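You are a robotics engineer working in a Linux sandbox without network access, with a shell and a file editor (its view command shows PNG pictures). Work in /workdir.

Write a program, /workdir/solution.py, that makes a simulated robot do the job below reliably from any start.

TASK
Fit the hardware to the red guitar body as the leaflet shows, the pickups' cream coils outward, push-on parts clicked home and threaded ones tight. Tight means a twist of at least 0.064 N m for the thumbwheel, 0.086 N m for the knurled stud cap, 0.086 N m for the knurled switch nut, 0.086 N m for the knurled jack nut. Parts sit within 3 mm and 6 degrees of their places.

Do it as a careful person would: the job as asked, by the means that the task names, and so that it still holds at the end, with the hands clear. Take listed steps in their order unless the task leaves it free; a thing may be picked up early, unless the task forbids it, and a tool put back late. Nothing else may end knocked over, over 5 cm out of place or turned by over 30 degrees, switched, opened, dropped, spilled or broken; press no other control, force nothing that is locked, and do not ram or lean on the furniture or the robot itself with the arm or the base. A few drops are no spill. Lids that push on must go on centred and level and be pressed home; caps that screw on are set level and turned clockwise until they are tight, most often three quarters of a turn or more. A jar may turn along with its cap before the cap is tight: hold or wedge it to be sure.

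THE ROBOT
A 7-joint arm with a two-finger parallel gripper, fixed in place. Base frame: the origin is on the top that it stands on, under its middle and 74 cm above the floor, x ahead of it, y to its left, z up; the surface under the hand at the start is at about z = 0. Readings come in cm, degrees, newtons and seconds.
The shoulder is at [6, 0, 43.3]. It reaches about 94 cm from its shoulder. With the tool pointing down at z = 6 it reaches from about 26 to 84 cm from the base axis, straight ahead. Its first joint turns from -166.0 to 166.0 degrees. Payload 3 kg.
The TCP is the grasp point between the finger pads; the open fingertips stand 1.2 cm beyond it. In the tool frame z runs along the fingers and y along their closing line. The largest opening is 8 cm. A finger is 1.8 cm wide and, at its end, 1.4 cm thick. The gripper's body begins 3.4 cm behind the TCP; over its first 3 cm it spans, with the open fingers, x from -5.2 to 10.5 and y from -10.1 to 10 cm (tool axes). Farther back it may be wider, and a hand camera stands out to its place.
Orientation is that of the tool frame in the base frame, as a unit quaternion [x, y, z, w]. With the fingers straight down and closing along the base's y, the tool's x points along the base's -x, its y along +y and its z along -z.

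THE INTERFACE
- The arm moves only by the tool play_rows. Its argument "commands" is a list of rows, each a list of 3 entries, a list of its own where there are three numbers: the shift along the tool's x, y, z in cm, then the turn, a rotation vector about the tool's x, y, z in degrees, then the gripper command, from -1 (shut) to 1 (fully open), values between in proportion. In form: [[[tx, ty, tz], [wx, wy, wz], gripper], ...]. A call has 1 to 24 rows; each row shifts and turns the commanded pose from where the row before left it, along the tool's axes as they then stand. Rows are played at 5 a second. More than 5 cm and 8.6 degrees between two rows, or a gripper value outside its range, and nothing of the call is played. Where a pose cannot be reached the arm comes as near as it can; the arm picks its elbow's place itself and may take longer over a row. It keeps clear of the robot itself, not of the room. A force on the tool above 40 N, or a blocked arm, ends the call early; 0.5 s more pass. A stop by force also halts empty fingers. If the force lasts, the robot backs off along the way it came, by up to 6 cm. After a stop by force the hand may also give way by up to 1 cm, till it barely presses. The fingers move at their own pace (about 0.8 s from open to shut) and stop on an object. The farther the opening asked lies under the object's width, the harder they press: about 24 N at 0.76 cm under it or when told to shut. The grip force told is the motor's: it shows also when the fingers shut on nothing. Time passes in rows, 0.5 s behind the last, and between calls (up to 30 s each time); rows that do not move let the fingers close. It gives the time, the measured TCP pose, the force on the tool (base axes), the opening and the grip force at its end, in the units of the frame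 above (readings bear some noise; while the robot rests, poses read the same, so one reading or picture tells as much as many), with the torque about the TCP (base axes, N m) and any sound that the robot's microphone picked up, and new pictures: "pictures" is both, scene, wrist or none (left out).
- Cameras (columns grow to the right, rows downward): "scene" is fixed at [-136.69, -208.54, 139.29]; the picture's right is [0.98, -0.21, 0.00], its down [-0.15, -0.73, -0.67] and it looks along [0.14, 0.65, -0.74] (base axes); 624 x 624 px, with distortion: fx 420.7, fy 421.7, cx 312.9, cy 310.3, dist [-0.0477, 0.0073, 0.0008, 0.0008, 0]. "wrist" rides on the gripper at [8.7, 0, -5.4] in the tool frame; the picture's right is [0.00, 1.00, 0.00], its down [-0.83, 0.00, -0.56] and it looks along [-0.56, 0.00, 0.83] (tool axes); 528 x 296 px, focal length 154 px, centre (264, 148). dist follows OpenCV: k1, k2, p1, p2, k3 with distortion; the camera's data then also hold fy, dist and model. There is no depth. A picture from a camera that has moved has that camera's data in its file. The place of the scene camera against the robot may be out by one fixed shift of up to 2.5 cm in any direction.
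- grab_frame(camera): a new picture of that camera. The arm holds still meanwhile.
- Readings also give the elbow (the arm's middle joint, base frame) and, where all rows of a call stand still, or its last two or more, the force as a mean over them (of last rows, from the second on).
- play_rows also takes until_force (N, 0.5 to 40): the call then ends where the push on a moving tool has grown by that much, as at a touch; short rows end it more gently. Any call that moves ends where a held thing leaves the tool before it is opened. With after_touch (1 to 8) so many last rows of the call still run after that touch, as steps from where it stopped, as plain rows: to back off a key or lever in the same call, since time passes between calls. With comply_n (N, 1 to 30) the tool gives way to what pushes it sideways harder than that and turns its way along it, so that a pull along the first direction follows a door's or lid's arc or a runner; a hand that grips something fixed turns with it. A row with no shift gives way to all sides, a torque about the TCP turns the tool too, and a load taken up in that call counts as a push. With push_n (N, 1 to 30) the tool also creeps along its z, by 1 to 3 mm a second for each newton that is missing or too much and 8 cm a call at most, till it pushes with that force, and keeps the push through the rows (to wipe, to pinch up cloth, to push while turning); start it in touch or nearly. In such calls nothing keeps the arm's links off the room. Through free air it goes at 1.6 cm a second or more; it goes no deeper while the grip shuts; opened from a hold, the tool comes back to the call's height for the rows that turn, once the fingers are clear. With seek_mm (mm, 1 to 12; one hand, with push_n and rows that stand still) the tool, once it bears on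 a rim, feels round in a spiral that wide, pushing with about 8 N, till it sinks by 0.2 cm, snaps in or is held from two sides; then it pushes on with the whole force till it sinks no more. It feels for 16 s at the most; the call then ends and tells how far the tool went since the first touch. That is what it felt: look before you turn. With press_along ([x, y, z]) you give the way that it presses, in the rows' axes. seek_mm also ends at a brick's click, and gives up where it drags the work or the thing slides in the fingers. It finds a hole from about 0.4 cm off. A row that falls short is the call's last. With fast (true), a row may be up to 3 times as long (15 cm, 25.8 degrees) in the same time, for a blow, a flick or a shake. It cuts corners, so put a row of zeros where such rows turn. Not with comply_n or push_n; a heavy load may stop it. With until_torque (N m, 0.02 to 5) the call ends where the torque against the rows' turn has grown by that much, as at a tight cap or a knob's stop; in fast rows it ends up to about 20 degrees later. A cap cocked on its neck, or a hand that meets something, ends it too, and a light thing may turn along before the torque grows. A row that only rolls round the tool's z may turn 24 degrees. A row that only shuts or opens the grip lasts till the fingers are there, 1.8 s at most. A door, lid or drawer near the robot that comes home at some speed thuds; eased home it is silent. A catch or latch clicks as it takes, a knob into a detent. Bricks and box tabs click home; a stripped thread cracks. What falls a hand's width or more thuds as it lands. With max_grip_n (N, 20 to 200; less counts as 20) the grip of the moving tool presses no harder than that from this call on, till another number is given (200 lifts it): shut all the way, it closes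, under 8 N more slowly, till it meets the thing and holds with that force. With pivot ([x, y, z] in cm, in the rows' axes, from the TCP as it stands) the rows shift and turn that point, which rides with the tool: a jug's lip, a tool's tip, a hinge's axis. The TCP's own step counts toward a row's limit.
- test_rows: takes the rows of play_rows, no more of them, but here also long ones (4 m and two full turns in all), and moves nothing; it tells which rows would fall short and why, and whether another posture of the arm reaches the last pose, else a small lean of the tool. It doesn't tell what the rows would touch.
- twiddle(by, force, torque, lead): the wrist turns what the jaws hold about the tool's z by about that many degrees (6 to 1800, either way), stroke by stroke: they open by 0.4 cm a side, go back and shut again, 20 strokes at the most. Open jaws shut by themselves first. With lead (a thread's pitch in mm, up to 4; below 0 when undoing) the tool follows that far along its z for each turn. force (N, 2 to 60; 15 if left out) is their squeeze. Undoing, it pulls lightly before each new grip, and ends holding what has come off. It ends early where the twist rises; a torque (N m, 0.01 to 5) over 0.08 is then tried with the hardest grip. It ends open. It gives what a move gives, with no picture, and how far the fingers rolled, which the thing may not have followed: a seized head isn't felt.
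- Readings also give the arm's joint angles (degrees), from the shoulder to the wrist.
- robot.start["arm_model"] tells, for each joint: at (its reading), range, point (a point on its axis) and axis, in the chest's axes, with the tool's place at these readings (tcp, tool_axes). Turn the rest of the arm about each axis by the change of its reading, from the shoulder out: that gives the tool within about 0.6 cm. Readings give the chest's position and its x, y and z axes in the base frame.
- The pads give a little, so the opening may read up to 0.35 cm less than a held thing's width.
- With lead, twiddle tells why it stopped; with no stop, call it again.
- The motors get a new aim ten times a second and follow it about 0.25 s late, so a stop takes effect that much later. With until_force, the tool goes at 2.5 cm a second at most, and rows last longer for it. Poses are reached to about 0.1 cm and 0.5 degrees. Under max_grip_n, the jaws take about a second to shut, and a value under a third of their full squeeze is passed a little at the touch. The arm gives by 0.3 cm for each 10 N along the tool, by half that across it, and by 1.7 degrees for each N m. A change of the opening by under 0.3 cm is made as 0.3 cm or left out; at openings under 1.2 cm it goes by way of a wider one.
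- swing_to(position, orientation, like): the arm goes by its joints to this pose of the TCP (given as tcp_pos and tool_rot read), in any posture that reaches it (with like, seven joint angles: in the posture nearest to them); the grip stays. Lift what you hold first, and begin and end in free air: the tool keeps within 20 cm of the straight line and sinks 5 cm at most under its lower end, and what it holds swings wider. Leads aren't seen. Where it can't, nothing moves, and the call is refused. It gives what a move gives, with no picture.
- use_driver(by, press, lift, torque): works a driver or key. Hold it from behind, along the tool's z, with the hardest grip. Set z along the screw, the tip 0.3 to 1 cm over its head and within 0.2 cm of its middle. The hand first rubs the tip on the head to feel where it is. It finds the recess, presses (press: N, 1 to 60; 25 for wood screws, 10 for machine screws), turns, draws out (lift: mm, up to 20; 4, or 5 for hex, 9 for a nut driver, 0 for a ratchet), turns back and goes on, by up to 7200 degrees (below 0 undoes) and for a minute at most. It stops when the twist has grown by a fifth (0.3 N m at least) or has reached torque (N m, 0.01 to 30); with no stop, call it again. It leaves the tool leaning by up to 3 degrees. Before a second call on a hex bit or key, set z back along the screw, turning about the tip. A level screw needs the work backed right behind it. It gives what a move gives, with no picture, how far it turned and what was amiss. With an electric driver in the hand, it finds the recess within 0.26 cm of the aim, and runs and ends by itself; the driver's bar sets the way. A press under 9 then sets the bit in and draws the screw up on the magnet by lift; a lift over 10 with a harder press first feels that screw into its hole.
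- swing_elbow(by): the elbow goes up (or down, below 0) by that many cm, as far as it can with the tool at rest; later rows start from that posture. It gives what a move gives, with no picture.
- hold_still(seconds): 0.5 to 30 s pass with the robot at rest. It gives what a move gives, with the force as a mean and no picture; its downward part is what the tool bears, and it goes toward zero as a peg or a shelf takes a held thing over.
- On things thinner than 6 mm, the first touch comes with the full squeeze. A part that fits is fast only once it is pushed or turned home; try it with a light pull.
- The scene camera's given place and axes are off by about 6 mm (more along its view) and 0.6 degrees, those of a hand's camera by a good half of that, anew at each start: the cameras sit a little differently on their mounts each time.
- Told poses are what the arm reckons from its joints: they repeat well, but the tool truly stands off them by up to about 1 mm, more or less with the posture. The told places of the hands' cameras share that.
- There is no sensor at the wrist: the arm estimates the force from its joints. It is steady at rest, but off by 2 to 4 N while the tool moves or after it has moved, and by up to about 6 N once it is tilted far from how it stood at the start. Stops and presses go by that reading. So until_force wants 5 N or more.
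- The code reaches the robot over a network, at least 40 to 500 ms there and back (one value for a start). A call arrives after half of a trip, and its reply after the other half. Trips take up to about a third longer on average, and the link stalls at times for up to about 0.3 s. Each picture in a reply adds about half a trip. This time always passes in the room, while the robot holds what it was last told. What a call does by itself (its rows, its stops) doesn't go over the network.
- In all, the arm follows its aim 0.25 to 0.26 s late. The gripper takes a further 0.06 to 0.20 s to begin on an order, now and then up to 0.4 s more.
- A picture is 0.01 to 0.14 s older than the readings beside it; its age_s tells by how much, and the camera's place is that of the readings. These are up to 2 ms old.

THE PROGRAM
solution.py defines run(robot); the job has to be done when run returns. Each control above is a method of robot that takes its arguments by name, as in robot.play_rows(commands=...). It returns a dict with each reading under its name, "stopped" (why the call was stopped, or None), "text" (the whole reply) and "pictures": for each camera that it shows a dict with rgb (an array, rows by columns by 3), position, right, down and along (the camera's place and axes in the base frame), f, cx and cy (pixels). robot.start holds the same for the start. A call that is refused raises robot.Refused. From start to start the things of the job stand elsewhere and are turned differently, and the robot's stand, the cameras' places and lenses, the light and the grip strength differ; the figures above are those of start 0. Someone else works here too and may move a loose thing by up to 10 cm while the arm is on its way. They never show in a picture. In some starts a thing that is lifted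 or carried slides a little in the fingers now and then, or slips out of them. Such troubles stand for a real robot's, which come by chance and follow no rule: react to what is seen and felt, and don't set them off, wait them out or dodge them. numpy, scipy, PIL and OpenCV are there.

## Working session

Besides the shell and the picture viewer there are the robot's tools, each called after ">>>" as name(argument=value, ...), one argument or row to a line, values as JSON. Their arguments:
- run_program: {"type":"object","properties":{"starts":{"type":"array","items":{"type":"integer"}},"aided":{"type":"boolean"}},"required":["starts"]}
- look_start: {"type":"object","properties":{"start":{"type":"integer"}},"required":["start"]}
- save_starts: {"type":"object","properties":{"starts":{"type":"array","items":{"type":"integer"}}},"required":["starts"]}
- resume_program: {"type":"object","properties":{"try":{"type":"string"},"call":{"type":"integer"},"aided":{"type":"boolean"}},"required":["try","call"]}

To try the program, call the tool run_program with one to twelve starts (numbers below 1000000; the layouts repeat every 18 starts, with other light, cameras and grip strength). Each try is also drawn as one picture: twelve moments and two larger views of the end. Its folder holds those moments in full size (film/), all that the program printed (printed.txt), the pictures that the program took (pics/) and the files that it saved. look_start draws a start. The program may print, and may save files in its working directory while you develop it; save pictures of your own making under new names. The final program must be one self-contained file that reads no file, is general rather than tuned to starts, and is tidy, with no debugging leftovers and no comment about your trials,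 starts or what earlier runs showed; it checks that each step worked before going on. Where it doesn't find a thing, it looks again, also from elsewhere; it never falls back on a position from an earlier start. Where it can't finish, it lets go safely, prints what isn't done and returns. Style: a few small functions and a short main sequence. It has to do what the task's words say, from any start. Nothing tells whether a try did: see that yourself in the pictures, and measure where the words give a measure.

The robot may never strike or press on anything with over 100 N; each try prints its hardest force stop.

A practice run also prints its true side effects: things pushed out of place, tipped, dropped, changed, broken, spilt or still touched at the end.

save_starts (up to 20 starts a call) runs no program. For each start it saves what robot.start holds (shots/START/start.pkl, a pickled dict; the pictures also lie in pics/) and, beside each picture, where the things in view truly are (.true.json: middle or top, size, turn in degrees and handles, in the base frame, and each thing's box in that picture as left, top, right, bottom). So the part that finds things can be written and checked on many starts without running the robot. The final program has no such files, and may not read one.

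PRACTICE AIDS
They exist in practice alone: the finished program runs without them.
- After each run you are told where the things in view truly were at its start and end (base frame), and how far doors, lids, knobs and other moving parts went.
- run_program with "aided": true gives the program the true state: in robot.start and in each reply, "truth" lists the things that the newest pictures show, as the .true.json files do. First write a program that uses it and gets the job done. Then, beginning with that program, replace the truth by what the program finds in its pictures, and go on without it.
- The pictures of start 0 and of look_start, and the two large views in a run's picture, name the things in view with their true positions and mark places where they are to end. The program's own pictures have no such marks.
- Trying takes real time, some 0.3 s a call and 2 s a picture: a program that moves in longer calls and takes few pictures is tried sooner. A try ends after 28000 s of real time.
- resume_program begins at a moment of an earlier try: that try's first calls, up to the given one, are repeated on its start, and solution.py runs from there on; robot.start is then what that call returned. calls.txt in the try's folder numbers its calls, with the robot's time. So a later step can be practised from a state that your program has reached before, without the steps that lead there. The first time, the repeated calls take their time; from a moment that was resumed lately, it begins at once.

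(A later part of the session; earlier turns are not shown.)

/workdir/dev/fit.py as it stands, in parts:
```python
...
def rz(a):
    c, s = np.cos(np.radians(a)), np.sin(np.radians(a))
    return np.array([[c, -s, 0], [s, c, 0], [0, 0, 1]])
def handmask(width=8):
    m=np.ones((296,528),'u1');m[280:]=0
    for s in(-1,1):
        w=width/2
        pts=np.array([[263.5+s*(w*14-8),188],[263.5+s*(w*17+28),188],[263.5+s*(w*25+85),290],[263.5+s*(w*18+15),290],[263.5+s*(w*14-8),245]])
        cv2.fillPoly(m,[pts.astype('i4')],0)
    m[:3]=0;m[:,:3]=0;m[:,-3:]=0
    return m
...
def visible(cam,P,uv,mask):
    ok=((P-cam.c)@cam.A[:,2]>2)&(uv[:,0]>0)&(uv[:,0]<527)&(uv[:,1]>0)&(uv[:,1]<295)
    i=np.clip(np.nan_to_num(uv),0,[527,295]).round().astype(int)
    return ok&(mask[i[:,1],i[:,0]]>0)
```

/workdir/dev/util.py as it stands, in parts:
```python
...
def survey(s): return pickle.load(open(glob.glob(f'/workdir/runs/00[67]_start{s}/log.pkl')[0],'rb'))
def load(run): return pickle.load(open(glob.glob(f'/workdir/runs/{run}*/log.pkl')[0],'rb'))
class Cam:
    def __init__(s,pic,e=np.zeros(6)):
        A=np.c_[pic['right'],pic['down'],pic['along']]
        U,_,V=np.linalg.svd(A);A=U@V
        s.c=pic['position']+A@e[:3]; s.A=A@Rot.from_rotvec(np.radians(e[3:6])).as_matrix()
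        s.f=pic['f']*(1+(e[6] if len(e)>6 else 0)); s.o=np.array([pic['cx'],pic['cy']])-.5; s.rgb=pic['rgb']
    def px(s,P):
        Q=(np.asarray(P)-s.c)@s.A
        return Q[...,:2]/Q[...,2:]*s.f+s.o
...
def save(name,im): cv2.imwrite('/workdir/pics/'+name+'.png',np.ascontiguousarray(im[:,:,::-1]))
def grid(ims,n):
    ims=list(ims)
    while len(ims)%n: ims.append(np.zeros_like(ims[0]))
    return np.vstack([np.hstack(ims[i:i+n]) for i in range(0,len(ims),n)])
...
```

View /workdir/pics/a.png

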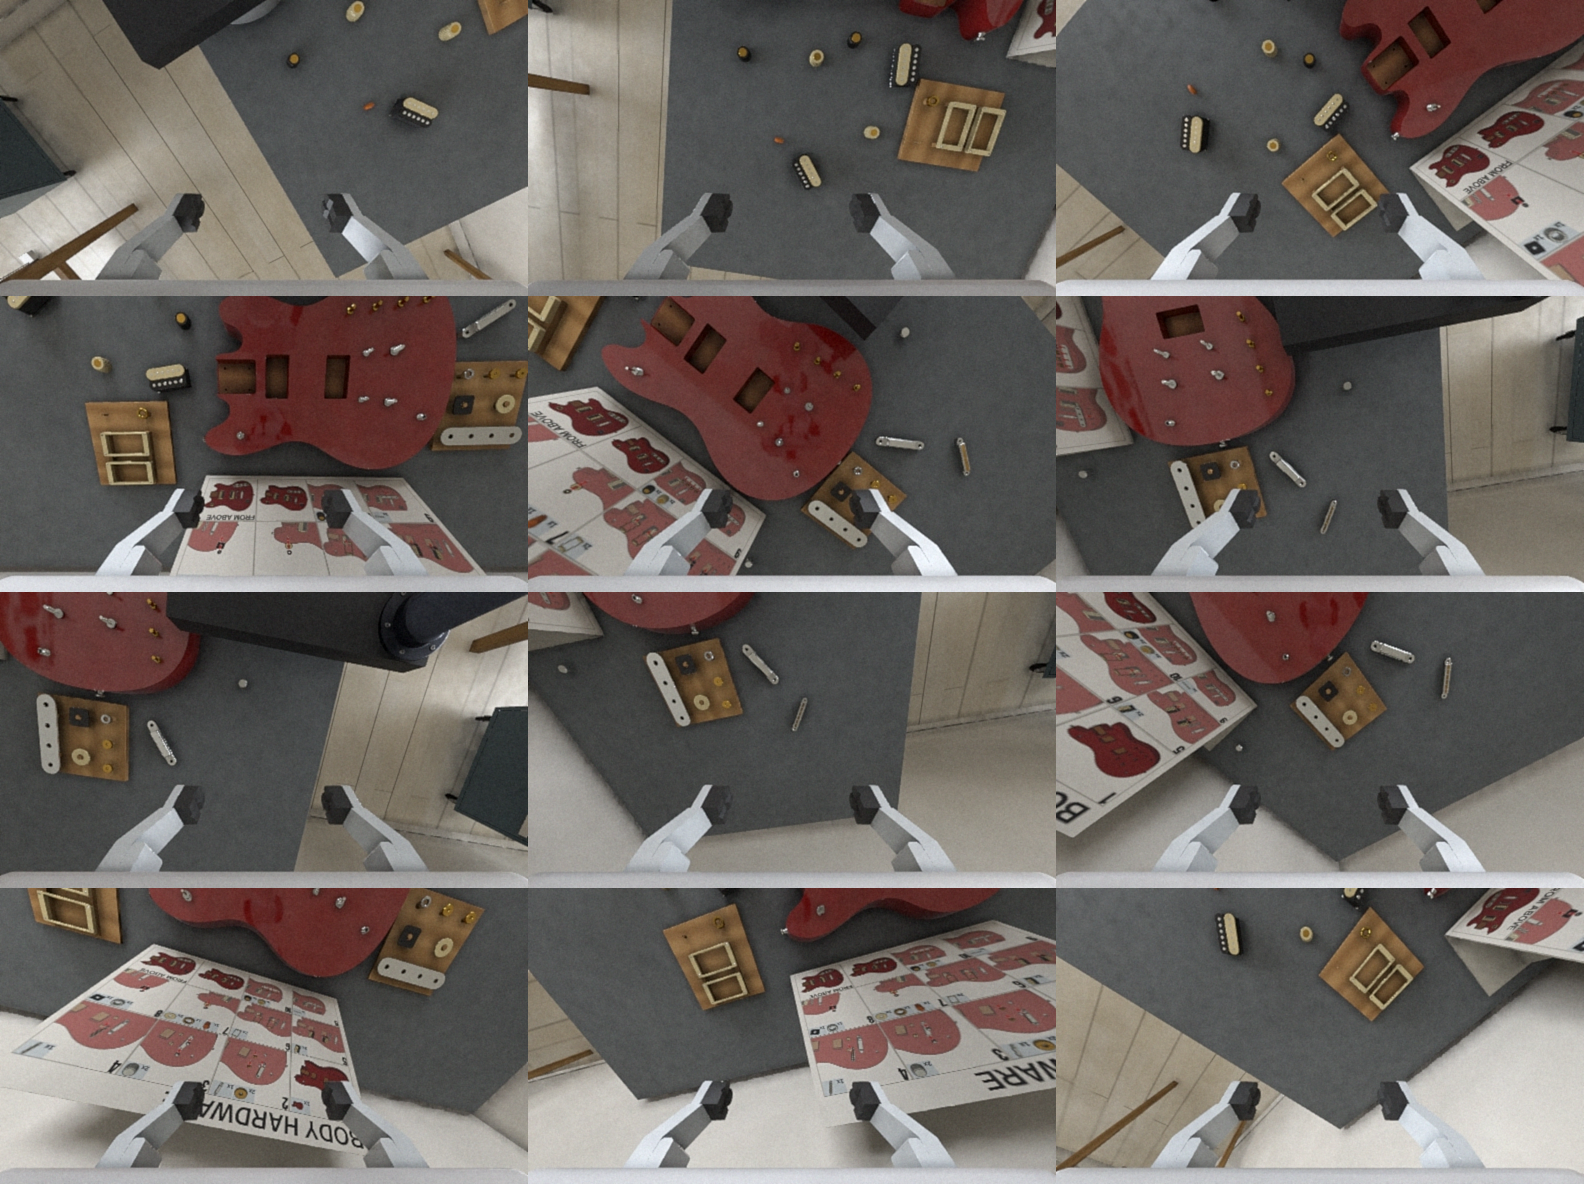

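```bash
cd /workdir/dev; cat > t.py <<'E'
from fit import *
import collections
T=json.load(open('truth.json'));M=handmask();S=collections.defaultdict(list)
probes={'guitar body':[('red',[3,6,4.2]),('red',[-13,0,4.2]),('red',[14,-10,4.2]),('floor',[-1.5,0,2.9])],'pickup':[('coil',[1.5,0,2.3]),('coil',[.95,3.0,2.3]),('blackcoil',[-1.55,0,2.3]),('blackcoil',[-.95,3.05,2.3])],
'tailpiece':[('tail',[0,0,1.4]),('tail',[1.5,0,1.4])],'saddle bridge':[('saddle',[.5,0,1.3]),('saddle',[-1.5,0,1.3])],'control plate':[('cplate',[0,0,1.9]),('cplate',[4,0,1.9])],'switch disc':[('disc',[1.15,0,1.9]),('disc',[-1.15,0,1.9])],
'jack plate':[('jplate',[1.1,1.1,1.9])],'pickup ring':[('ring',[0,4,2.4]),('ring',[0,-4,2.4])],'knurled stud cap':[('cap',[0,0,1.25])],'volume knob':[('gold',[0,0,1.4])],'tone knob':[('gold',[0,0,1.4])],
'switch tip':[('tip',[0,0,.7])],'thumbwheel':[('wheel',[.55,0,2.1]),('wheel',[-.55,0,2.1])],'parts board':[('wood',[7,7.5,.8]),('wood',[7,-7.5,.8]),('wood',[6.5,2,.8])],'leaflet':[]}
for s in range(18):
    L=survey(s)[1:];tabs=[]
    for l in L:
        rgb=cv2.blur(l['pic']['rgb'],(5,5)).astype('f4');sub=rgb[:185,100:430].reshape(-1,3)
        k=(np.ptp(sub,axis=1)<.22*sub.mean(1))&(sub.mean(1)>35)&(sub.mean(1)<125);tabs.append(np.median(sub[k],0))
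    tabs=np.array(tabs);print(s,np.median(tabs,0),tabs[:,1].round())
    for l,tab in zip(L,tabs):
        c=Cam(l['pic']);lg=np.log(l['pic']['rgb'].astype('f4')+8)-np.log(tab+8).astype('f4')
        for t in T[str(s)]:
            for n,p in probes.get(t['name'],[]):
                P=rz(t['yaw'])@p+[*t['centre'][:2],0];uv=c.px(P[None])
                if visible(c,P[None],uv,M)[0] and np.linalg.norm(P-c.c)<42:
                    v=cv2.getRectSubPix(lg,(1,1),tuple(uv[0].tolist()))[0,0];S[n].append([v.mean(),v[0]-v[1],v[1]-v[2]])
for n,v in S.items():
    v=np.array(v);print(f'{n:10s}',len(v),*[np.percentile(v[:,i],[5,25,50,75,95]) for i in range(3)])
E
python t.py
```

```text
0 [62. 62. 55.] [62. 65. 64. 58. 47. 53. 49. 55. 55. 62. 62. 70. 65.]
1 [67. 65. 61.] [70. 74. 71. 65. 57. 58. 56. 60. 58. 50. 68. 73. 71.]
2 [74. 72. 68.] [82. 78. 73. 72. 57. 57. 60. 75. 66. 60. 68. 82. 81.]
3 [70. 68. 62.] [80. 75. 80. 65. 60. 61. 58. 62. 68. 61. 69. 79. 88.]
4 [91. 89. 83.] [ 98.  95. 101.  90.  79.  73.  74.  84.  70.  74.  89. 105.  99.]
5 [75. 72. 63.] [83. 77. 78. 72. 59. 56. 57. 64. 63. 57. 79. 80. 91.]
6 [63. 64. 58.] [68. 65. 74. 52. 56. 59. 56. 64. 62. 57. 69. 71. 67.]
7 [86. 80. 71.] [86. 91. 82. 78. 80. 71. 73. 83. 78. 77. 79. 90. 88.]
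8 [63. 66. 63.] [75. 65. 62. 70. 65. 72. 66. 62. 66. 64. 65. 75. 78.]
9 [60. 59. 52.] [73. 70. 66. 57. 53. 54. 54. 53. 51. 59. 76. 73. 76.]
10 [71. 73. 73.] [78. 75. 78. 69. 67. 68. 64. 73. 72. 71. 78. 84. 81.]
11 [64. 65. 62.] [74. 68. 71. 65. 57. 57. 55. 61. 62. 65. 73. 73. 72.]
12 [54. 54. 52.] [59. 61. 54. 53. 49. 49. 50. 55. 49. 52. 60. 58. 64.]
13 [66. 63. 58.] [71. 72. 69. 63. 58. 58. 54. 60. 59. 57. 72. 75. 73.]
14 [66. 68. 65.] [78. 75. 65. 62. 68. 61. 67. 71. 70. 62. 66. 80. 82.]
15 [69. 71. 69.] [78. 71. 73. 63. 58. 62. 62. 76. 67. 65. 79. 74. 78.]
16 [67. 69. 66.] [79. 83. 79. 62. 61. 63. 53. 69. 66. 63. 79. 81. 83.]
17 [65. 65. 59.] [81. 75. 90. 63. 58. 58. 55. 65. 61. 63. 78. 81. 87.]
coil       214 [0.13 0.5  0.57 0.62 0.68] [0.07 0.09 0.09 0.11 0.12] [0.17 0.22 0.24 0.26 0.29]
blackcoil  205 [-1.   -0.79 -0.64 -0.45  0.16] [-0.    0.02  0.04  0.06  0.08] [0.01 0.03 0.06 0.08 0.14]
gold       204 [-0.37 -0.02  0.11  0.22  0.45] [0.2  0.23 0.26 0.28 0.29] [0.47 0.66 0.8  0.86 0.93]
ring       242 [0.11 0.5  0.56 0.6  0.71] [0.09 0.1  0.1  0.11 0.18] [0.23 0.25 0.26 0.27 0.37]
tip        53 [-0.35 -0.14 -0.04  0.08  0.26] [0.31 0.42 0.5  0.55 0.56] [0.2  0.34 0.54 0.68 0.75]
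wood       244 [-0.17  0.01  0.08  0.14  0.23] [0.25 0.28 0.29 0.3  0.31] [0.35 0.39 0.41 0.42 0.44]
red        180 [-0.45 -0.27 -0.18 -0.    0.12] [0.51 0.59 0.7  0.77 0.95] [0.02 0.04 0.06 0.07 0.1 ]
floor      64 [-0.57 -0.45 -0.39 -0.32 -0.22] [0.35 0.36 0.38 0.39 0.41] [0.3  0.33 0.34 0.36 0.39]
cap        98 [0.21 0.51 0.59 0.68 0.8 ] [0.01 0.03 0.04 0.05 0.05] [0.02 0.05 0.06 0.07 0.09]
tail       108 [0.5  0.55 0.62 0.71 0.85] [0.02 0.03 0.04 0.05 0.06] [0.04 0.06 0.07 0.08 0.09]
jplate     41 [-0.79 -0.68 -0.62 -0.57 -0.45] [0.03 0.06 0.07 0.11 0.19] [0.02 0.05 0.07 0.1  0.16]
saddle     87 [-0.14  0.07  0.25  0.42  0.71] [0.04 0.07 0.12 0.15 0.18] [0.04 0.09 0.18 0.25 0.35]
cplate     54 [0.59 0.62 0.71 0.76 0.81] [0.02 0.03 0.04 0.05 0.06] [0.04 0.05 0.06 0.07 0.08]
disc       47 [0.47 0.5  0.52 0.56 0.61] [0.11 0.12 0.12 0.13 0.14] [0.25 0.26 0.27 0.28 0.31]
wheel      137 [-0.19  0.05  0.11  0.22  0.36] [0.25 0.26 0.28 0.29 0.33] [0.54 0.64 0.7  0.76 1.08]
```

```bash
mkdir -p /workdir/dev/src; cd /workdir/dev/src; cat > p1_geometry.py <<'E'
"""Fits the hardware to the red guitar body, in the order of the leaflet.

Lengths are in cm and angles in degrees. A pose is a 4x4 matrix, in the base frame unless said otherwise.
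"""
from collections import namedtuple
from dataclasses import dataclass, field
from functools import lru_cache
from itertools import product

import cv2
import numpy as np
from scipy.interpolate import CubicSpline
from scipy.ndimage import gaussian_filter1d
from scipy.spatial import cKDTree
from scipy.spatial.transform import Rotation

inv, norm = np.linalg.inv, np.linalg.norm


class Trouble(Exception):
    """Something did not go as it should; the step may be tried again."""


# ---------------------------------------------------------------- geometry

X, Y, Z = range(3)


def turn(axis, degrees):
    """Turn about one axis; an array of angles gives an array of poses."""
    angle = np.radians(degrees)
    pose = np.tile(np.eye(4), np.shape(angle) + (1, 1))
    i, j = (axis + 1) % 3, (axis + 2) % 3
    pose[..., i, i] = pose[..., j, j] = np.cos(angle)
    pose[..., j, i], pose[..., i, j] = np.sin(angle), -np.sin(angle)
    return pose


def at(x=0.0, y=0.0, z=0.0, yaw=0.0):
    pose = turn(Z, yaw)
    pose[:3, 3] = x, y, z
    return pose


def motion(values):
    """Pose of a shift (three numbers) and a rotation vector (three more)."""
    pose = at(*values[:3])
    pose[:3, :3] = Rotation.from_rotvec(values[3:6], degrees=True).as_matrix()
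    return pose


def rotation_vector(pose):
    return Rotation.from_matrix(pose[:3, :3]).as_rotvec(degrees=True)


def apply(pose, points):
    return np.asarray(points) @ pose[:3, :3].T + pose[:3, 3]


def unit(vectors):
    return vectors / norm(vectors, axis=-1, keepdims=True)


def wrap(degrees, period=360):
    return (degrees + period / 2) % period - period / 2


def heading(vector):
    return np.degrees(np.arctan2(vector[1], vector[0]))


def lattice(*axes):
    return np.stack(np.meshgrid(*axes, indexing="ij"), -1)


def raised(xy, z):
    return np.concatenate([xy, np.broadcast_to(z, xy.shape[:-1])[..., None]], -1)


def pointing_down(pitch=0.0, roll=0.0):
    """Fingers down and closing along y, the camera looking along +x; a negative pitch raises the camera."""
    return turn(X, roll) @ turn(Y, 180 - pitch)


class Block(namedtuple("Block", "x y half_x half_y radius bottom top colour")):
    """An upright prism with rounded corners. One without a colour is a hole in those before it."""

    def outside(self, xy):
        """Signed distance from the rim, seen from above."""
        excess = np.abs(xy - (self.x, self.y)) - (self.half_x - self.radius, self.half_y - self.radius)
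        return norm(np.maximum(excess, 0), axis=-1) + np.minimum(excess.max(-1), 0) - self.radius

    def rim(self):
        """Points along the rim, anticlockwise."""
        angles = np.radians(np.arange(3, 366, 6))
        outward = np.c_[np.cos(angles), np.sin(angles)]
        corners = np.sign(outward) * (self.half_x - self.radius, self.half_y - self.radius)
        return evenly(corners + self.radius * outward + (self.x, self.y))


class Slab:
    """An upright prism with a smooth outline through the given points."""

    def __init__(self, points, bottom, top, colour):
        self.bottom, self.top, self.colour = bottom, top, colour
        knots = np.r_[0, np.cumsum(norm(np.diff(points, axis=0), axis=1) ** 0.5)]
        curve = CubicSpline(knots, points)(np.linspace(0, knots[-1], 600))
        self.outline = evenly(np.vstack([curve, curve[:1]]), 500)
        self.tree = cKDTree(self.outline)
        self.outward = unit(np.roll(self.outline, -1, 0) - np.roll(self.outline, 1, 0))[:, ::-1] * (1, -1)

    def outside(self, xy):
        distance, nearest = self.tree.query(xy)
        return distance * np.sign(((xy - self.outline[nearest]) * self.outward[nearest]).sum(-1))

    def rim(self):
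        return self.outline[::2]


def evenly(loop, count=None):
    """Evenly spaced points along a line that ends where it began."""
    length = np.r_[0, np.cumsum(norm(np.diff(loop, axis=0), axis=1))]
    places = np.linspace(0, length[-1], count or int(np.clip(length[-1] / 0.15, 12, 90)), endpoint=False)
    return np.stack([np.interp(places, length, column) for column in loop.T], 1)


def disc(radius, bottom, top, colour, x=0.0, y=0.0):
    return Block(x, y, radius, radius, radius, bottom, top, colour)


def hole(radius, top, x=0.0, y=0.0):
    return disc(radius, top, top, None, x, y)

E
cat > p2_models.py <<'E'

# ---------------------------------------------------------------- the things

TABLE, RED, WOOD, BRASS, ORANGE, CREAM, CHROME, BLACK = range(8)
TINTS = np.array([  # log brightness, red over green and green over blue, each relative to the table
    (0, 0, 0), (-.18, .68, .06), (.03, .29, .40), (.1, .27, .76), (-.04, .53, .58), (.56, .1, .26),
    (.6, .03, .05), (-.68, .04, .05)])
BOARD_TOP, PEG_TOP, BODY_TOP = 0.8, 1.7, 4.2
FINGERTIP = 1.2

Grip = namedtuple("Grip", "pose width cost")  # the tool's pose in the frame of the part


@dataclass(eq=False)
class Kind:
    """A thing as it lies at rest: the origin is under its middle."""
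    name: str
    blocks: list
    period: int = 360                  # it looks the same after this turn
    grips: list = field(default_factory=list)
    pegged: bool = False               # it waits on the pegs of a board
    drop: float = 0.0                  # it may be let go this far over its seat
    rest: float = 0.0                  # how far over its seat it stands before it is pushed or turned home
    turns: int = 0                     # length of its thread
    torque: float = 0.0                # twist that counts as tight, N m
    click: float = 0.0                 # push that clicks it home, N
    span: float = 0.0                  # opening at which the fingertips press on it
    upend: np.ndarray = field(default_factory=lambda: np.eye(4))  # its frame, seen from its seat
    hull: np.ndarray = None            # points that span its silhouette, if it has no flat face on top

    @property
    def height(self):
        return max(block.top for block in self.blocks)


@dataclass(eq=False)
class Thing:
    kind: Kind
    pose: np.ndarray


def grips(width, sole, x=0.0, y=0.0, yaw=0.0, pitches=(0,), rolls=(0,), cost=0.0):
    """Ways to pinch a part at (x, y), with the lowest corner of the fingers `sole` over its foot."""
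    ways = []
    for pitch, roll in product(pitches, rolls):
        tool = pointing_down(pitch, roll) @ at(-0.6 * np.clip(pitch / 45, -1, 1), 0, -0.8)
        corners = apply(tool, lattice((-0.9, 0.9), (-width / 2, width / 2), (FINGERTIP,)))
        pose = at(x, y, sole - corners[..., 2].min(), yaw) @ tool
        ways.append(Grip(pose, width, cost + abs(pitch) / 10 + abs(roll) / 1.5))
    return ways


def lying(profile, lean):
    """Pose and surface points of a turned shape, given as (height, radius) pairs, that lies on its side."""
    length, radius = np.max(profile, axis=0)
    pose = at(z=radius * 0.92) @ turn(Y, 90 - lean) @ at(z=-length / 2)
    spins = turn(Z, np.arange(0, 360, 15))
    return pose, apply(pose, np.vstack([spins[:, :3, :3] @ (r, 0, z) for z, r in profile]))


LEANS = (0, -15, 15, -30, -45)
WHEEL = Kind("thumbwheel", [disc(.88, 0, .4, BRASS), hole(.25, .4)], 15, grips(1.75, -.5) + grips(1.75, .05, cost=2),
             pegged=True, rest=.4, turns=6, torque=.064)
TAILPIECE = Kind("tailpiece", [Block(0, 0, 5, .85, .85, 0, .8, CHROME), hole(.35, .8, -4.1), hole(.35, .8, 4.1),
                               Block(0, 0, 3, .8, .1, .8, 1.4, CHROME)], 180, grips(1.7, .15, pitches=LEANS))
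CAP = Kind("stud cap", [disc(.8, 0, 1.05, CHROME), disc(.68, 1.05, 1.25, CHROME)], 15,
           grips(1.55, .4) + grips(1.55, .1, pitches=LEANS[1:]), rest=.33, turns=3, torque=.086)
BRIDGE = Kind("bridge", [Block(0, 0, 4.3, .6, .6, 0, .7, CHROME), hole(.24, .7, -3.7), hole(.24, .7, 3.7),
                         Block(0, 0, 3.1, .6, .1, .7, 1.0, CHROME), Block(0, 0, 3.05, .22, .05, 1.0, 1.25, BRASS)],
              180, grips(1.2, .15, pitches=LEANS))
PICKUP = Kind("pickup", [Block(-.95, 0, .95, 3.45, .95, 0, 2.3, BLACK), Block(.95, 0, .95, 3.45, .95, 0, 2.3, CREAM)]
              + [disc(.27, 2.3, 2.3, CHROME, -.95, y) for y in np.arange(-2.5, 3)], 360,
              [way for yaw in (90, -90) for way in grips(3.8, 1.5, yaw=yaw) + grips(3.8, .8, yaw=yaw, pitches=LEANS[1:])]
              + [way for yaw in (0, 180) for way in grips(6.9, .8, yaw=yaw, pitches=LEANS, cost=3)], drop=.6)
RING = Kind("pickup ring", [Block(0, 0, 2.3, 4.45, .4, 0, .7, CREAM), Block(0, 0, 1.93, 3.5, .1, .7, .7, None)], 180,
            grips(.9, .3, y=-3.98) + grips(.9, .3, y=3.98), pegged=True, drop=.75, rest=.1, click=30, span=7.2)
DISC = Kind("switch disc", [disc(1.7, 0, .2, CREAM), hole(.62, .2)], 15, grips(3.35, -.1) + grips(3.35, .02, cost=2),
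            pegged=True, drop=.2)
SWITCH_NUT = Kind("switch nut", [disc(.98, 0, .6, BRASS), hole(.6, .6)], 15, grips(1.95, -.3) + grips(1.95, .05, cost=2),
                  pegged=True, rest=.52, turns=6, torque=.086)
JACK_PLATE = Kind("jack plate", [Block(0, 0, 1.8, 1.8, .5, 0, .2, BLACK), hole(.5, .2)], 90,
                  grips(3.6, -.1) + grips(3.6, .02, cost=2), pegged=True, drop=.2)
JACK_NUT = Kind("jack nut", [disc(.83, 0, .6, CHROME), hole(.5, .6)], 15, grips(1.7, -.3) + grips(1.7, .05, cost=2),
                pegged=True, rest=.52, turns=6, torque=.086)
CONTROL_PLATE = Kind("control plate", [Block(0, 0, 7.9, 1.7, 1.7, 0, .2, CHROME)]
                     + [hole(.48, .2, x) for x in (-6, -2, 2, 6)], 180,
                     [way for x in (0, -4, 4, -7, 7) for roll in (0, -5, 5, -10, 10)
                      for way in grips(3.4, -.15 - abs(roll) * .055, x=np.clip(x, -6, 6), rolls=(roll,),
                                       pitches=(0, -20, 20), cost=abs(x) / 4)], pegged=True, drop=.9)
CREAM_KNOB, BLACK_KNOB = (
    Kind(name, [disc(1.2, 0, 1.2, colour), disc(1.1, 1.2, 1.4, colour), disc(.7, 1.4, 1.4, BRASS)], 15,
         grips(2.4, .7) + grips(2.4, .45, pitches=LEANS[1:]), rest=.7, click=14)
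    for name, colour in (("cream knob", CREAM), ("black knob", BLACK)))
TIP_AT_REST, TIP_HULL = lying([(0, .37), (1.15, .5), (1.7, .27)], 5)
TIP = Kind("switch tip", [Block(0, 0, .85, .45, .3, 0, .95, ORANGE)], 360,
           [Grip(at(.3, 0, .52) @ pointing_down(-50) @ at(.6, 0, -.9), 1.0, 0)]
           + [way for yaw in range(0, 360, 15) for side in (0, -.55, .55) for way in
              grips(1 + .7 * abs(np.sin(np.radians(yaw))), .08, *at(yaw=yaw)[:2, 0] * side, yaw=yaw,
                    cost=2 + 2 * abs(side) + abs(wrap(yaw, 90)) / 10)],
           rest=.55, click=14, upend=inv(TIP_AT_REST), hull=TIP_HULL)

POSTS, STUDS = [(-5.91, 3.7), (-5.91, -3.7)], [(-10.51, 4.1), (-10.51, -4.1)]
SWITCH, JACK, CAVITIES = (15.09, 9.95), (-16.7, 6.6), (-1.53, 8.69)
CONTROLS = at(-8.72, -10.84, BODY_TOP, 8)
SHAFTS = [tuple(apply(CONTROLS, (x, 0, 0))[:2]) for x in (-6, -2, 2, 6)]
OUTLINE = [
    (19.0, 2.9), (17.9, 3.7), (16.9, 5.5), (17.7, 7.4), (20.3, 8.8), (21.5, 10.8), (20, 12.7), (16.3, 13.6),
    (11, 12.4), (5.4, 11.0), (0.8, 12.2), (-4, 15.1), (-9.4, 16.25), (-14.5, 15.1), (-18.5, 11.8), (-20.7, 7),
    (-21.4, 0), (-20.7, -7), (-18.5, -11.8), (-14.5, -15.1), (-9.4, -16.25), (-4, -15.1), (0.8, -12.2), (5, -10.8),
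    (9.5, -11.8), (13.6, -12.75), (17, -12), (18.25, -10.2), (17.2, -8.3), (15.3, -7.3), (14.5, -6), (15.6, -4.2),
    (18, -3.6), (19.1, -2.9)]
BODY = Kind("guitar body", [Slab(OUTLINE, 0, BODY_TOP, RED)]
            + [Block(x, 0, 2, 3.55, .3, BODY_TOP, BODY_TOP, None) for x in CAVITIES]
            + [Block(16.3, 0, 4, 2.75, .4, BODY_TOP, BODY_TOP, None)])
FITTINGS = Kind("fittings of the body", [disc(.45, BODY_TOP, 6.2, CHROME, *xy) for xy in POSTS + STUDS]
                + [disc(.45, BODY_TOP, 5.4, BRASS, *xy) for xy in SHAFTS]
                + [disc(.6, BODY_TOP, 6.35, CHROME, *SWITCH), disc(.5, BODY_TOP, 5.05, CHROME, *JACK)]
                + [disc(.8, 1.4, 2.8, CHROME, *xy) for xy in ((-22, 0), (22.1, 10.8))])
BOARD = Kind("parts board", [Block(0, 0, 8, 8.5, .05, 0, BOARD_TOP, WOOD)], 180)
LEAFLET_FOOT = Kind("leaflet", [Block(0, -.75, 21, .75, .1, 0, .3, TABLE), Block(0, .5, 21, .5, .1, 0, .3, CHROME)])
LEAFLET = Kind("leaflet", [Block(0, 9.5 + z * .29, 21.8, 10.3 - z * .29, .1, z - 2, z, CREAM) for z in range(2, 30, 2)])
STAND = Kind("robot stand", [Block(-2.42, 4.3, 17.08, 17.4, .1, 7, 10, BLACK), Block(6, 0, 10.4, 9.6, 9.6, 10, 30, BLACK)])

STEPS = (  # what the leaflet shows: each part with its seat in the frame of the body
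    [(WHEEL, at(*xy, 4.7)) for xy in POSTS] + [(TAILPIECE, at(STUDS[0][0], 0, 4.6, 90))]
    + [(CAP, at(*xy, 5.4)) for xy in STUDS] + [(BRIDGE, at(POSTS[0][0], 0, 5.1, 90))]
    + [(PICKUP, at(CAVITIES[0], 0, 2.9, 180)), (PICKUP, at(CAVITIES[1], 0, 2.9))]
    + [(RING, at(x, 0, BODY_TOP)) for x in CAVITIES]
    + [(DISC, at(*SWITCH, BODY_TOP)), (SWITCH_NUT, at(*SWITCH, 4.4)), (TIP, at(*SWITCH, 5.45))]
    + [(JACK_PLATE, at(*JACK, BODY_TOP)), (JACK_NUT, at(*JACK, 4.4)), (CONTROL_PLATE, CONTROLS)]
    + [(kind, at(*xy, 4.6)) for kind, xy in zip((CREAM_KNOB, BLACK_KNOB) * 2, SHAFTS)])

E
cat > p3_vision.py <<'E'

# ---------------------------------------------------------------- seeing

class View:
    """A picture of the hand's camera. `mount` corrects the place and the axes that the camera is told to have."""

    def __init__(self, picture, tool, opening):
        self.rgb, self.tool = picture["rgb"].astype(np.float32), tool
        self.focal, self.centre = picture["f"], np.array([picture["cx"], picture["cy"]]) - 0.5
        self.told = at(*picture["position"])
        self.told[:3, :3] = Rotation.from_matrix(np.c_[picture["right"], picture["down"], picture["along"]]).as_matrix()
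        self.mount, self.colours = np.zeros(6), None
        self.free = np.zeros(self.rgb.shape[:2], np.float32)
        self.free[2:int(0.93 * len(self.free)), 2:-2] = 1
        for side, (near, far) in product((-1, 1), (((1.15, 1.6), (-.9, 1.9)), ((-.9, 1.9), (-3.4, 4.2)))):
            self.hide(apply(tool, [(x, side * (opening / 2 + y), z) for x in (-1.15, 1.15) for z, thick in (near, far)
                                   for y in (max(-.12, thick - 2.5), thick)]))

    @property
    def camera(self):
        return self.told @ motion(self.mount)

    def pixels(self, points, camera=None):
        local = apply(inv(self.camera if camera is None else camera), points)
        return local[..., :2] / np.maximum(local[..., 2:], 0.05) * self.focal + self.centre

    def hide(self, points):
        """Leave out the part of the picture that the hull of these points covers."""
        points = points[apply(inv(self.camera), points)[:, 2] > 0.5]
        if len(points) > 2:
            cv2.fillConvexPoly(self.free, cv2.convexHull(self.pixels(points).round().astype(np.int32)), 0)

    def classify(self, grey):
        """Tell for each pixel how likely each colour is, given the table's colour."""
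        tint = tints(self.rgb, grey)
        bare = (np.abs(tint) < (.45, .08, .1)).all(-1) & (self.free > 0)
        if bare.mean() > 0.1:
            tint[..., 0] -= np.median(tint[bare, 0])
        tint[..., 1:] = cv2.GaussianBlur(tint[..., 1:], (0, 0), 0.6)
        fits = np.stack([1 / (1 + (((tint - mean) / (.22, .08, .12)) ** 2).sum(-1) / 6) ** 4 for mean in TINTS])
        self.colours = (fits / fits.sum(0)).astype(np.float32)


def tints(rgb, grey):
    return ((np.log(rgb + 8) - np.log(grey + 8)) @ np.array([(1 / 3, 1, 0), (1 / 3, -1, 1), (1 / 3, 0, -1)])).astype(np.float32)


def table_colour(views):
    pixels = np.vstack([cv2.blur(view.rgb, (5, 5))[view.free > 0][::7] for view in views])
    level = pixels.mean(1)
    return np.median(pixels[(np.ptp(pixels, axis=1) < 0.25 * level) & (level > 30) & (level < 125)], axis=0)


def sample(image, pixels):
    shape = pixels.shape[:-1]
    pixels = pixels.reshape(-1, shape[-1], 2).astype(np.float32)
    return cv2.remap(image, pixels, None, cv2.INTER_LINEAR).reshape(shape + image.shape[2:])


def blend(views, points, colours):
    """How likely the colours are at these points, and how well the points are seen; near, steep views count most."""
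    total, weights = np.zeros((len(colours),) + points.shape[:-1]), np.zeros(points.shape[:-1])
    for view in views:
        pixels, rays = view.pixels(points), view.camera[:3, 3] - points
        weight = sample(view.free, pixels) * (30 * rays[..., 2] / (rays ** 2).sum(-1)) ** 4
        total += [weight * sample(view.colours[colour], pixels) for colour in colours]
        weights += weight
    return total / (weights + 1e-4), weights


@lru_cache(None)
def pattern(kind, step):
    """For each colour on a thing's top, points with weights: positive on that colour, negative around it."""
    rim = np.vstack([block.rim() for block in kind.blocks])
    reach = np.ceil((np.abs(rim).max(0) + 5 * step + .6) / step)
    xy = lattice(*(np.arange(-n, n + 1) * step for n in reach))
    paint, level = np.full(xy.shape[:2], -1), np.full(xy.shape[:2], kind.blocks[0].top)
    for block in kind.blocks:
        inside = block.outside(xy) < 0
        paint[inside], level[inside] = -1 if block.colour is None else block.colour, block.top
    layers = {}
    for colour in set(paint.flat) - {-1}:
        own = paint == colour
        around = ~own & (cv2.distanceTransform(np.uint8(~own), cv2.DIST_L2, 5) * step < .45 + 2 * step)
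        layers[colour] = raised(xy, level)[own | around], (own / own.sum() - around / around.sum())[own | around]
    return layers


def grain(kind):
    """Spacing at which a thing is searched for."""
    return 0.5 if np.abs(kind.blocks[0].rim()).max() > 8.2 else 0.2


def search(views, kind, xy, floor, allowed):
    """The best matches of a thing on a lattice of places with these floor heights, as (score, pose), best first."""
    step, layers = grain(kind), pattern(kind, grain(kind) / 2)
    top = np.mean([np.average(points[:, 2], weights=weights > 0) for points, weights in layers.values()])
    maps, _ = blend(views, raised(xy, floor + top), list(layers))
    reach = int(max(norm(points[:, :2], axis=1).max() for points, _ in layers.values()) / step) + 2
    edges = (np.arange(-reach, reach + 2) - .5) * step
    best, yaws = np.zeros(floor.shape), np.zeros(floor.shape)
    for yaw in np.arange(0, kind.period, 15 if kind.period == 15 else min(15, 200 / reach)):
        score = 0
        for image, (points, weights) in zip(maps, layers.values()):
            kernel = np.histogram2d(*apply(at(yaw=yaw + .1), points)[:, :2].T + 1e-3, edges, weights=weights)[0]
            score = score + cv2.filter2D(np.float32(image), -1, kernel, borderType=cv2.BORDER_CONSTANT) / len(layers)
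        yaws[score > best], best = yaw, np.maximum(best, score)
    best *= allowed
    peaks = np.argwhere((best == cv2.dilate(best, np.ones((7, 7)))) & (best > 0.1))
    return sorted(((best[i, j], at(*xy[i, j], floor[i, j], yaws[i, j])) for i, j in peaks), key=lambda hit: -hit[0])[:12]


def likeness(views, kind, pose):
    """How well the pictures show this thing at this pose: near 1 for a perfect match, near 0 for none."""
    scores = []
    for colour, (points, weights) in pattern(kind, grain(kind) / 2).items():
        (shown,), seen = blend(views, apply(pose, points), [colour])
        own, around = ((sign * weights > 0) & (seen > 1e-3) for sign in (1, -1))
        scores.append(shown[own].mean() - shown[around].mean() if own.sum() > 4 and around.sum() > 4 else 0)
    return np.mean(scores)


def outlines(kind, eye):
    """Edges of a thing seen from `eye`, all in its own frame: points, tangents, the colour inside and weights."""
    if kind.hull is not None:
        ahead = unit(kind.hull.mean(0) - eye)
        across = unit(np.cross(ahead, (.6, .8, 0)))
        flat = unit(kind.hull - eye) @ np.c_[across, np.cross(across, ahead)]
        order = cv2.convexHull(np.float32(flat * 100), returnPoints=False).ravel()
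        loop = evenly(kind.hull[np.r_[order, order[0]]], 40)
        yield loop, unit(np.roll(loop, -1, 0) - np.roll(loop, 1, 0)), kind.blocks[0].colour, np.ones(len(loop))
        return
    for block in kind.blocks:
        rim = raised(block.rim(), block.top)[::-1 if block.colour is None else 1]
        tangents = unit(np.roll(rim, -1, 0) - np.roll(rim, 1, 0))
        facing = (np.cross(tangents, (0, 0, 1)) * unit(eye - rim)).sum(1)
        weights = np.where(facing * (block.top - block.bottom) > .05, .25, 1.0)
        for other in kind.blocks:
            if other is not block and other.colour is not None and other.top > block.top:
                for z in (other.bottom, other.top):
                    sight = rim + (eye - rim) * (max(z, block.top) - block.top) / (eye[2] - block.top)
                    weights[other.outside(sight[:, :2]) < .06] = 0
            elif other is not block and other.colour is None and block.colour is not None:
                weights[other.outside(rim[:, :2]) < .3] = 0
        yield rim, tangents, kind.blocks[0].colour if block.colour is None else block.colour, weights


def edges_in(view, kind, pose, reach):
    """Look `reach` pixels to either side of each edge of the model for the edge in the picture."""
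    found, steps = [], np.arange(-reach - 2, reach + 2.01, .25)
    for points, tangents, colour, weights in outlines(kind, apply(inv(pose), view.camera[:3, 3])):
        pixels = view.pixels(apply(pose, points))
        along = unit(view.pixels(apply(pose, points + .01 * tangents)) - pixels + 1e-9)
        normals = along[:, ::-1] * (-1, 1)
        lines = pixels[:, None] + normals[:, None] * steps[:, None]
        profile = sum(sample(view.rgb, lines + k * along[:, None]) for k in (-.7, 0, .7)) / 3
        slope = norm(gaussian_filter1d(profile, 2.4, axis=1, order=1), axis=-1) * 4
        own = sample(view.colours[colour], lines)
        peak = (slope >= np.roll(slope, 1, 1)) & (slope >= np.roll(slope, -1, 1))
        merit = peak * np.sqrt(slope) * (np.maximum(np.roll(own, 5, 1) - np.roll(own, -5, 1), 0) + .05)
        best = 8 + np.argmax((merit * np.exp(-(steps / reach) ** 2))[:, 8:-8], axis=1)
        rows = np.arange(len(points))
        before, here, after = (slope[rows, best + k] for k in (-1, 0, 1))
        offsets = steps[best] + .25 * np.clip((before - after) / (2 * (before - 2 * here + after) - 1e-6), -1, 1)
        seen = (weights > 0) & (sample(view.free, lines)[:, 4:-4].min(1) > .99)
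        weights = weights * peak[rows, best] * np.clip(here / 8, 0, 1)
        found.append(np.c_[points, pixels + normals * offsets[:, None], normals, weights][seen])
    return np.vstack(found)


Fit = namedtuple("Fit", "pose mount support spread")
FLAT, HELD = (1, 1, 0, 0, 0, 15), (.5, .1, .2, 3, 10, 3)


def fit(views, kind, pose, freedom=FLAT, reach=6.0, mount_freedom=(0,) * 6):
    """Move a thing's model, within the given freedom, until its edges lie on those in the pictures."""
    freedom = np.r_[freedom, mount_freedom].astype(float)
    freedom[5] *= kind.period > 15
    free, state, mount = np.flatnonzero(freedom), np.zeros(12), views[0].mount

    def misfit(state, edges):
        return np.concatenate([
            ((view.pixels(apply(pose @ motion(state), seen[:, :3]), view.told @ motion(mount + state[6:])) - seen[:, 3:5])
             * seen[:, 5:7]).sum(1) for view, seen in zip(views, edges)])

    for span in np.geomspace(reach, 1.5, 4):
        edges = [edges_in(view, kind, pose @ motion(state), span) for view in views]
        strength = np.concatenate([seen[:, 7] for seen in edges])
        for _ in range(4):
            errors = misfit(state, edges)
            slopes = np.stack([(misfit(state + 1e-3 * np.eye(12)[k], edges) - errors) / 1e-3 for k in free], 1)
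            weights = strength / (1 + (errors / (span / 3)) ** 2) ** 2
            stiffness = slopes.T @ (slopes * weights[:, None]) + np.diag(freedom[free] ** -2)
            state[free] -= np.linalg.solve(stiffness, slopes.T @ (weights * errors) + state[free] / freedom[free] ** 2)
        for view in views:
            view.mount = mount + state[6:]
    spread = np.zeros(12)
    spread[free] = np.sqrt(np.diag(inv(stiffness)))
    return Fit(pose @ motion(state), mount + state[6:], weights.sum() / (strength.sum() + 5), spread)

E
cd ..; cat > S.py <<'E'
from util import *
import time
for f in sorted(glob.glob('/workdir/dev/src/p[0-9]*.py')): exec(compile(open(f).read(),f,'exec'))
TRUTH=json.load(open('/workdir/dev/truth.json'))
NAMES={'thumbwheel':WHEEL,'tailpiece':TAILPIECE,'knurled stud cap':CAP,'saddle bridge':BRIDGE,'pickup':PICKUP,'pickup ring':RING,'switch disc':DISC,'knurled switch nut':SWITCH_NUT,'switch tip':TIP,'jack plate':JACK_PLATE,'knurled jack nut':JACK_NUT,'control plate':CONTROL_PLATE,'tone knob':CREAM_KNOB,'volume knob':BLACK_KNOB,'guitar body':BODY,'parts board':BOARD,'leaflet':LEAFLET}
def tpose(t):
    k=NAMES[t['name']]
    if k is TIP: return at(*t['centre'][:2],round(t['centre'][2]-.5,1),t['yaw']+90)
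    if k is LEAFLET: return at(*t['centre'][:2],0,t['yaw'])@at(0,-9.65)
    return at(*t['centre'][:2],t['foot_top_z'][0],t['yaw'])
def mkview(l):
    T=np.eye(4);T[:3,:3]=l['R'];T[:3,3]=l['tcp'];return View(l['pic'],T,l.get('width',8))
def err(k,a,b):
    d=inv(b)@a;return np.r_[a[:2,3]-b[:2,3],0 if k.period==15 else wrap(heading(d[:2,0]),k.period)]
E
cat > t.py <<'E'
from S import *
def area(step): return lattice(np.arange(-25,85,step),np.arange(-75,85,step))
ims=[]
for s in range(18):
    V=[mkview(l) for l in survey(s)[1:]];g=table_colour(V)
    t0=time.time()
    for v in V:
        v.classify(g)
        for b in STAND.blocks: v.hide(np.vstack([raised(b.rim(),z) for z in(b.bottom,b.top)]))
    t1=time.time();xy=area(.5);fl=np.zeros(xy.shape[:2])
    tr={k:[tpose(t) for t in TRUTH[str(s)] if NAMES[t['name']] is k] for k in NAMES.values()}
    h=search(V,BODY,xy,fl,1);t2=time.time()
    f=fit(V,BODY,h[0][1],mount_freedom=(.3,.3,.3,.4,.4,.4));t3=time.time()
    print(s,'body',round(h[0][0],2),round(h[1][0],2),err(BODY,h[0][1],tr[BODY][0]),err(BODY,f.pose,tr[BODY][0]),f.mount,round(f.support,2),np.round([t1-t0,t2-t1,t3-t2],1),end=' ')
    h=search(V,LEAFLET_FOOT,xy,fl,1)
    print('leaf',round(h[0][0],2),round(h[1][0],2),[(inv(t)@h[0][1])[:2,3].round(1).tolist()+[round(err(LEAFLET,h[0][1],t)[2])] for t in tr[LEAFLET]])
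    m,w=blend(V,raised(xy,0),[TABLE,RED,CHROME]);ims.append((np.dstack([m[1],m[0],m[2]])*255).astype('u1')[::-1,::-1])
save('a',grid(ims,5))
E
timeout 560 python t.py
```

```text
0 body 0.58 0.45 [ 0.   -0.2   0.38] [-0.02  0.07  0.51] [ 0.08 -0.05  0.04 -0.02  0.05 -0.21] 0.68 [0.7 0.4 0.3] leaf 0.26 0.22 [[61.0, -65.2, 179]]
1 body 0.55 0.43 [ 0.4  -0.2   0.23] [0.07 0.09 0.02] [0.08 0.04 0.36 0.29 0.04 0.01] 0.63 [0.6 0.4 0.3] leaf 0.23 0.21 [[44.0, -64.3, 180]]
2 body 0.59 0.45 [ 0.3   0.   -0.77] [0.11 0.07 0.12] [ 0.13  0.09  0.02  0.04 -0.17  0.08] 0.68 [0.6 0.4 0.3] leaf 0.26 0.23 [[44.8, -63.5, -179]]
3 body 0.56 0.44 [ 0.7   0.1  -1.62] [ 0.08  0.05 -0.3 ] [-0.26 -0.08 -0.08  0.2  -0.22  0.02] 0.69 [0.7 0.4 0.3] leaf 0.26 0.25 [[17.9, -63.8, 177]]
4 body 0.58 0.44 [-0.1   0.2   1.92] [0.06 0.07 0.1 ] [-0.08  0.26  0.39 -0.1  -0.33 -0.31] 0.64 [0.6 0.4 0.3] leaf 0.25 0.24 [[-57.1, -66.5, -179]]
5 body 0.58 0.44 [-0.1   0.2   0.08] [-0.06  0.03 -0.03] [-0.02  0.09  0.19  0.11 -0.51  0.03] 0.66 [0.6 0.4 0.3] leaf 0.26 0.24 [[24.2, -63.6, 179]]
6 body 0.57 0.45 [ 0.7  -0.1   0.23] [0.01 0.11 0.47] [ 0.15 -0.4  -0.14  0.13 -0.24 -0.18] 0.66 [0.7 0.4 0.4] leaf 0.25 0.22 [[21.2, -64.4, 179]]
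7 body 0.57 0.44 [0.3  0.   1.92] [0.09 0.04 0.17] [-0.08 -0.06 -0.01  0.56 -0.16 -0.36] 0.6 [0.6 0.4 0.3] leaf 0.28 0.23 [[-9.4, -65.3, -178]]
8 body 0.57 0.43 [-0.2  -0.3   0.08] [ 0.02  0.06 -0.07] [ 0.21 -0.05  0.24  0.21  0.11 -0.06] 0.67 [0.6 0.4 0.3] leaf 0.24 0.21 [[-19.3, -66.0, -180]]
9 body 0.61 0.45 [ 0.   -0.4   1.23] [ 0.06  0.01 -0.21] [ 0.29  0.48  0.05  0.09 -0.25  0.14] 0.63 [0.6 0.4 0.3] leaf 0.25 0.23 [[39.7, -65.0, 178]]
10 body 0.59 0.45 [ 0.    0.   -0.77] [ 0.05  0.08 -0.06] [ 0.05  0.02 -0.02  0.06  0.13 -0.1 ] 0.62 [0.6 0.4 0.3] leaf 0.24 0.2 []
11 body 0.57 0.44 [0.3  0.2  0.23] [-0.02  0.02 -0.24] [-0.17 -0.11 -0.66  0.13  0.15  0.17] 0.65 [0.6 0.4 0.3] leaf 0.26 0.24 [[53.3, -64.6, 180]]
12 body 0.57 0.44 [ 0.1  -0.1  -0.62] [0.08 0.12 0.1 ] [ 0.34 -0.02  0.33 -0.07  0.19  0.52] 0.66 [0.6 0.4 0.3] leaf 0.27 0.27 [[41.5, -65.2, 179]]
13 body 0.66 0.45 [-0.2   0.1  -0.77] [ 0.16  0.03 -0.42] [ 0.12  0.44 -0.34 -0.11 -0.21  0.1 ] 0.65 [0.6 0.4 0.3] leaf 0.27 0.27 [[34.8, -63.8, 179]]
14 body 0.63 0.44 [-0.1   0.1  -0.08] [ 0.09 -0.02 -0.21] [ 0.02 -0.09  0.11 -0.31  0.01  0.06] 0.66 [0.6 0.4 0.3] leaf 0.23 0.23 [[-57.8, -64.1, 178]]
15 body 0.63 0.45 [ 0.3  -0.2   0.08] [0.03 0.08 0.14] [-0.11  0.12 -0.41 -0.13  0.21  0.2 ] 0.69 [0.6 0.4 0.3] leaf 0.25 0.23 [[46.6, -66.6, 178]]
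16 body 0.57 0.46 [ 0.5   0.   -0.77] [-0.01  0.05 -0.14] [ 0.16 -0.2  -0.06  0.11 -0.24 -0.16] 0.68 [0.6 0.4 0.3] leaf 0.26 0.25 [[50.4, -66.0, 177]]
17 body 0.56 0.44 [ 0.4   0.3  -1.62] [ 0.11 -0.04  0.01] [-0.16 -0.32  0.43 -0.13  0.13 -0.1 ] 0.68 [0.7 0.5 0.4] leaf 0.26 0.25 [[49.6, -62.8, -179]]
```

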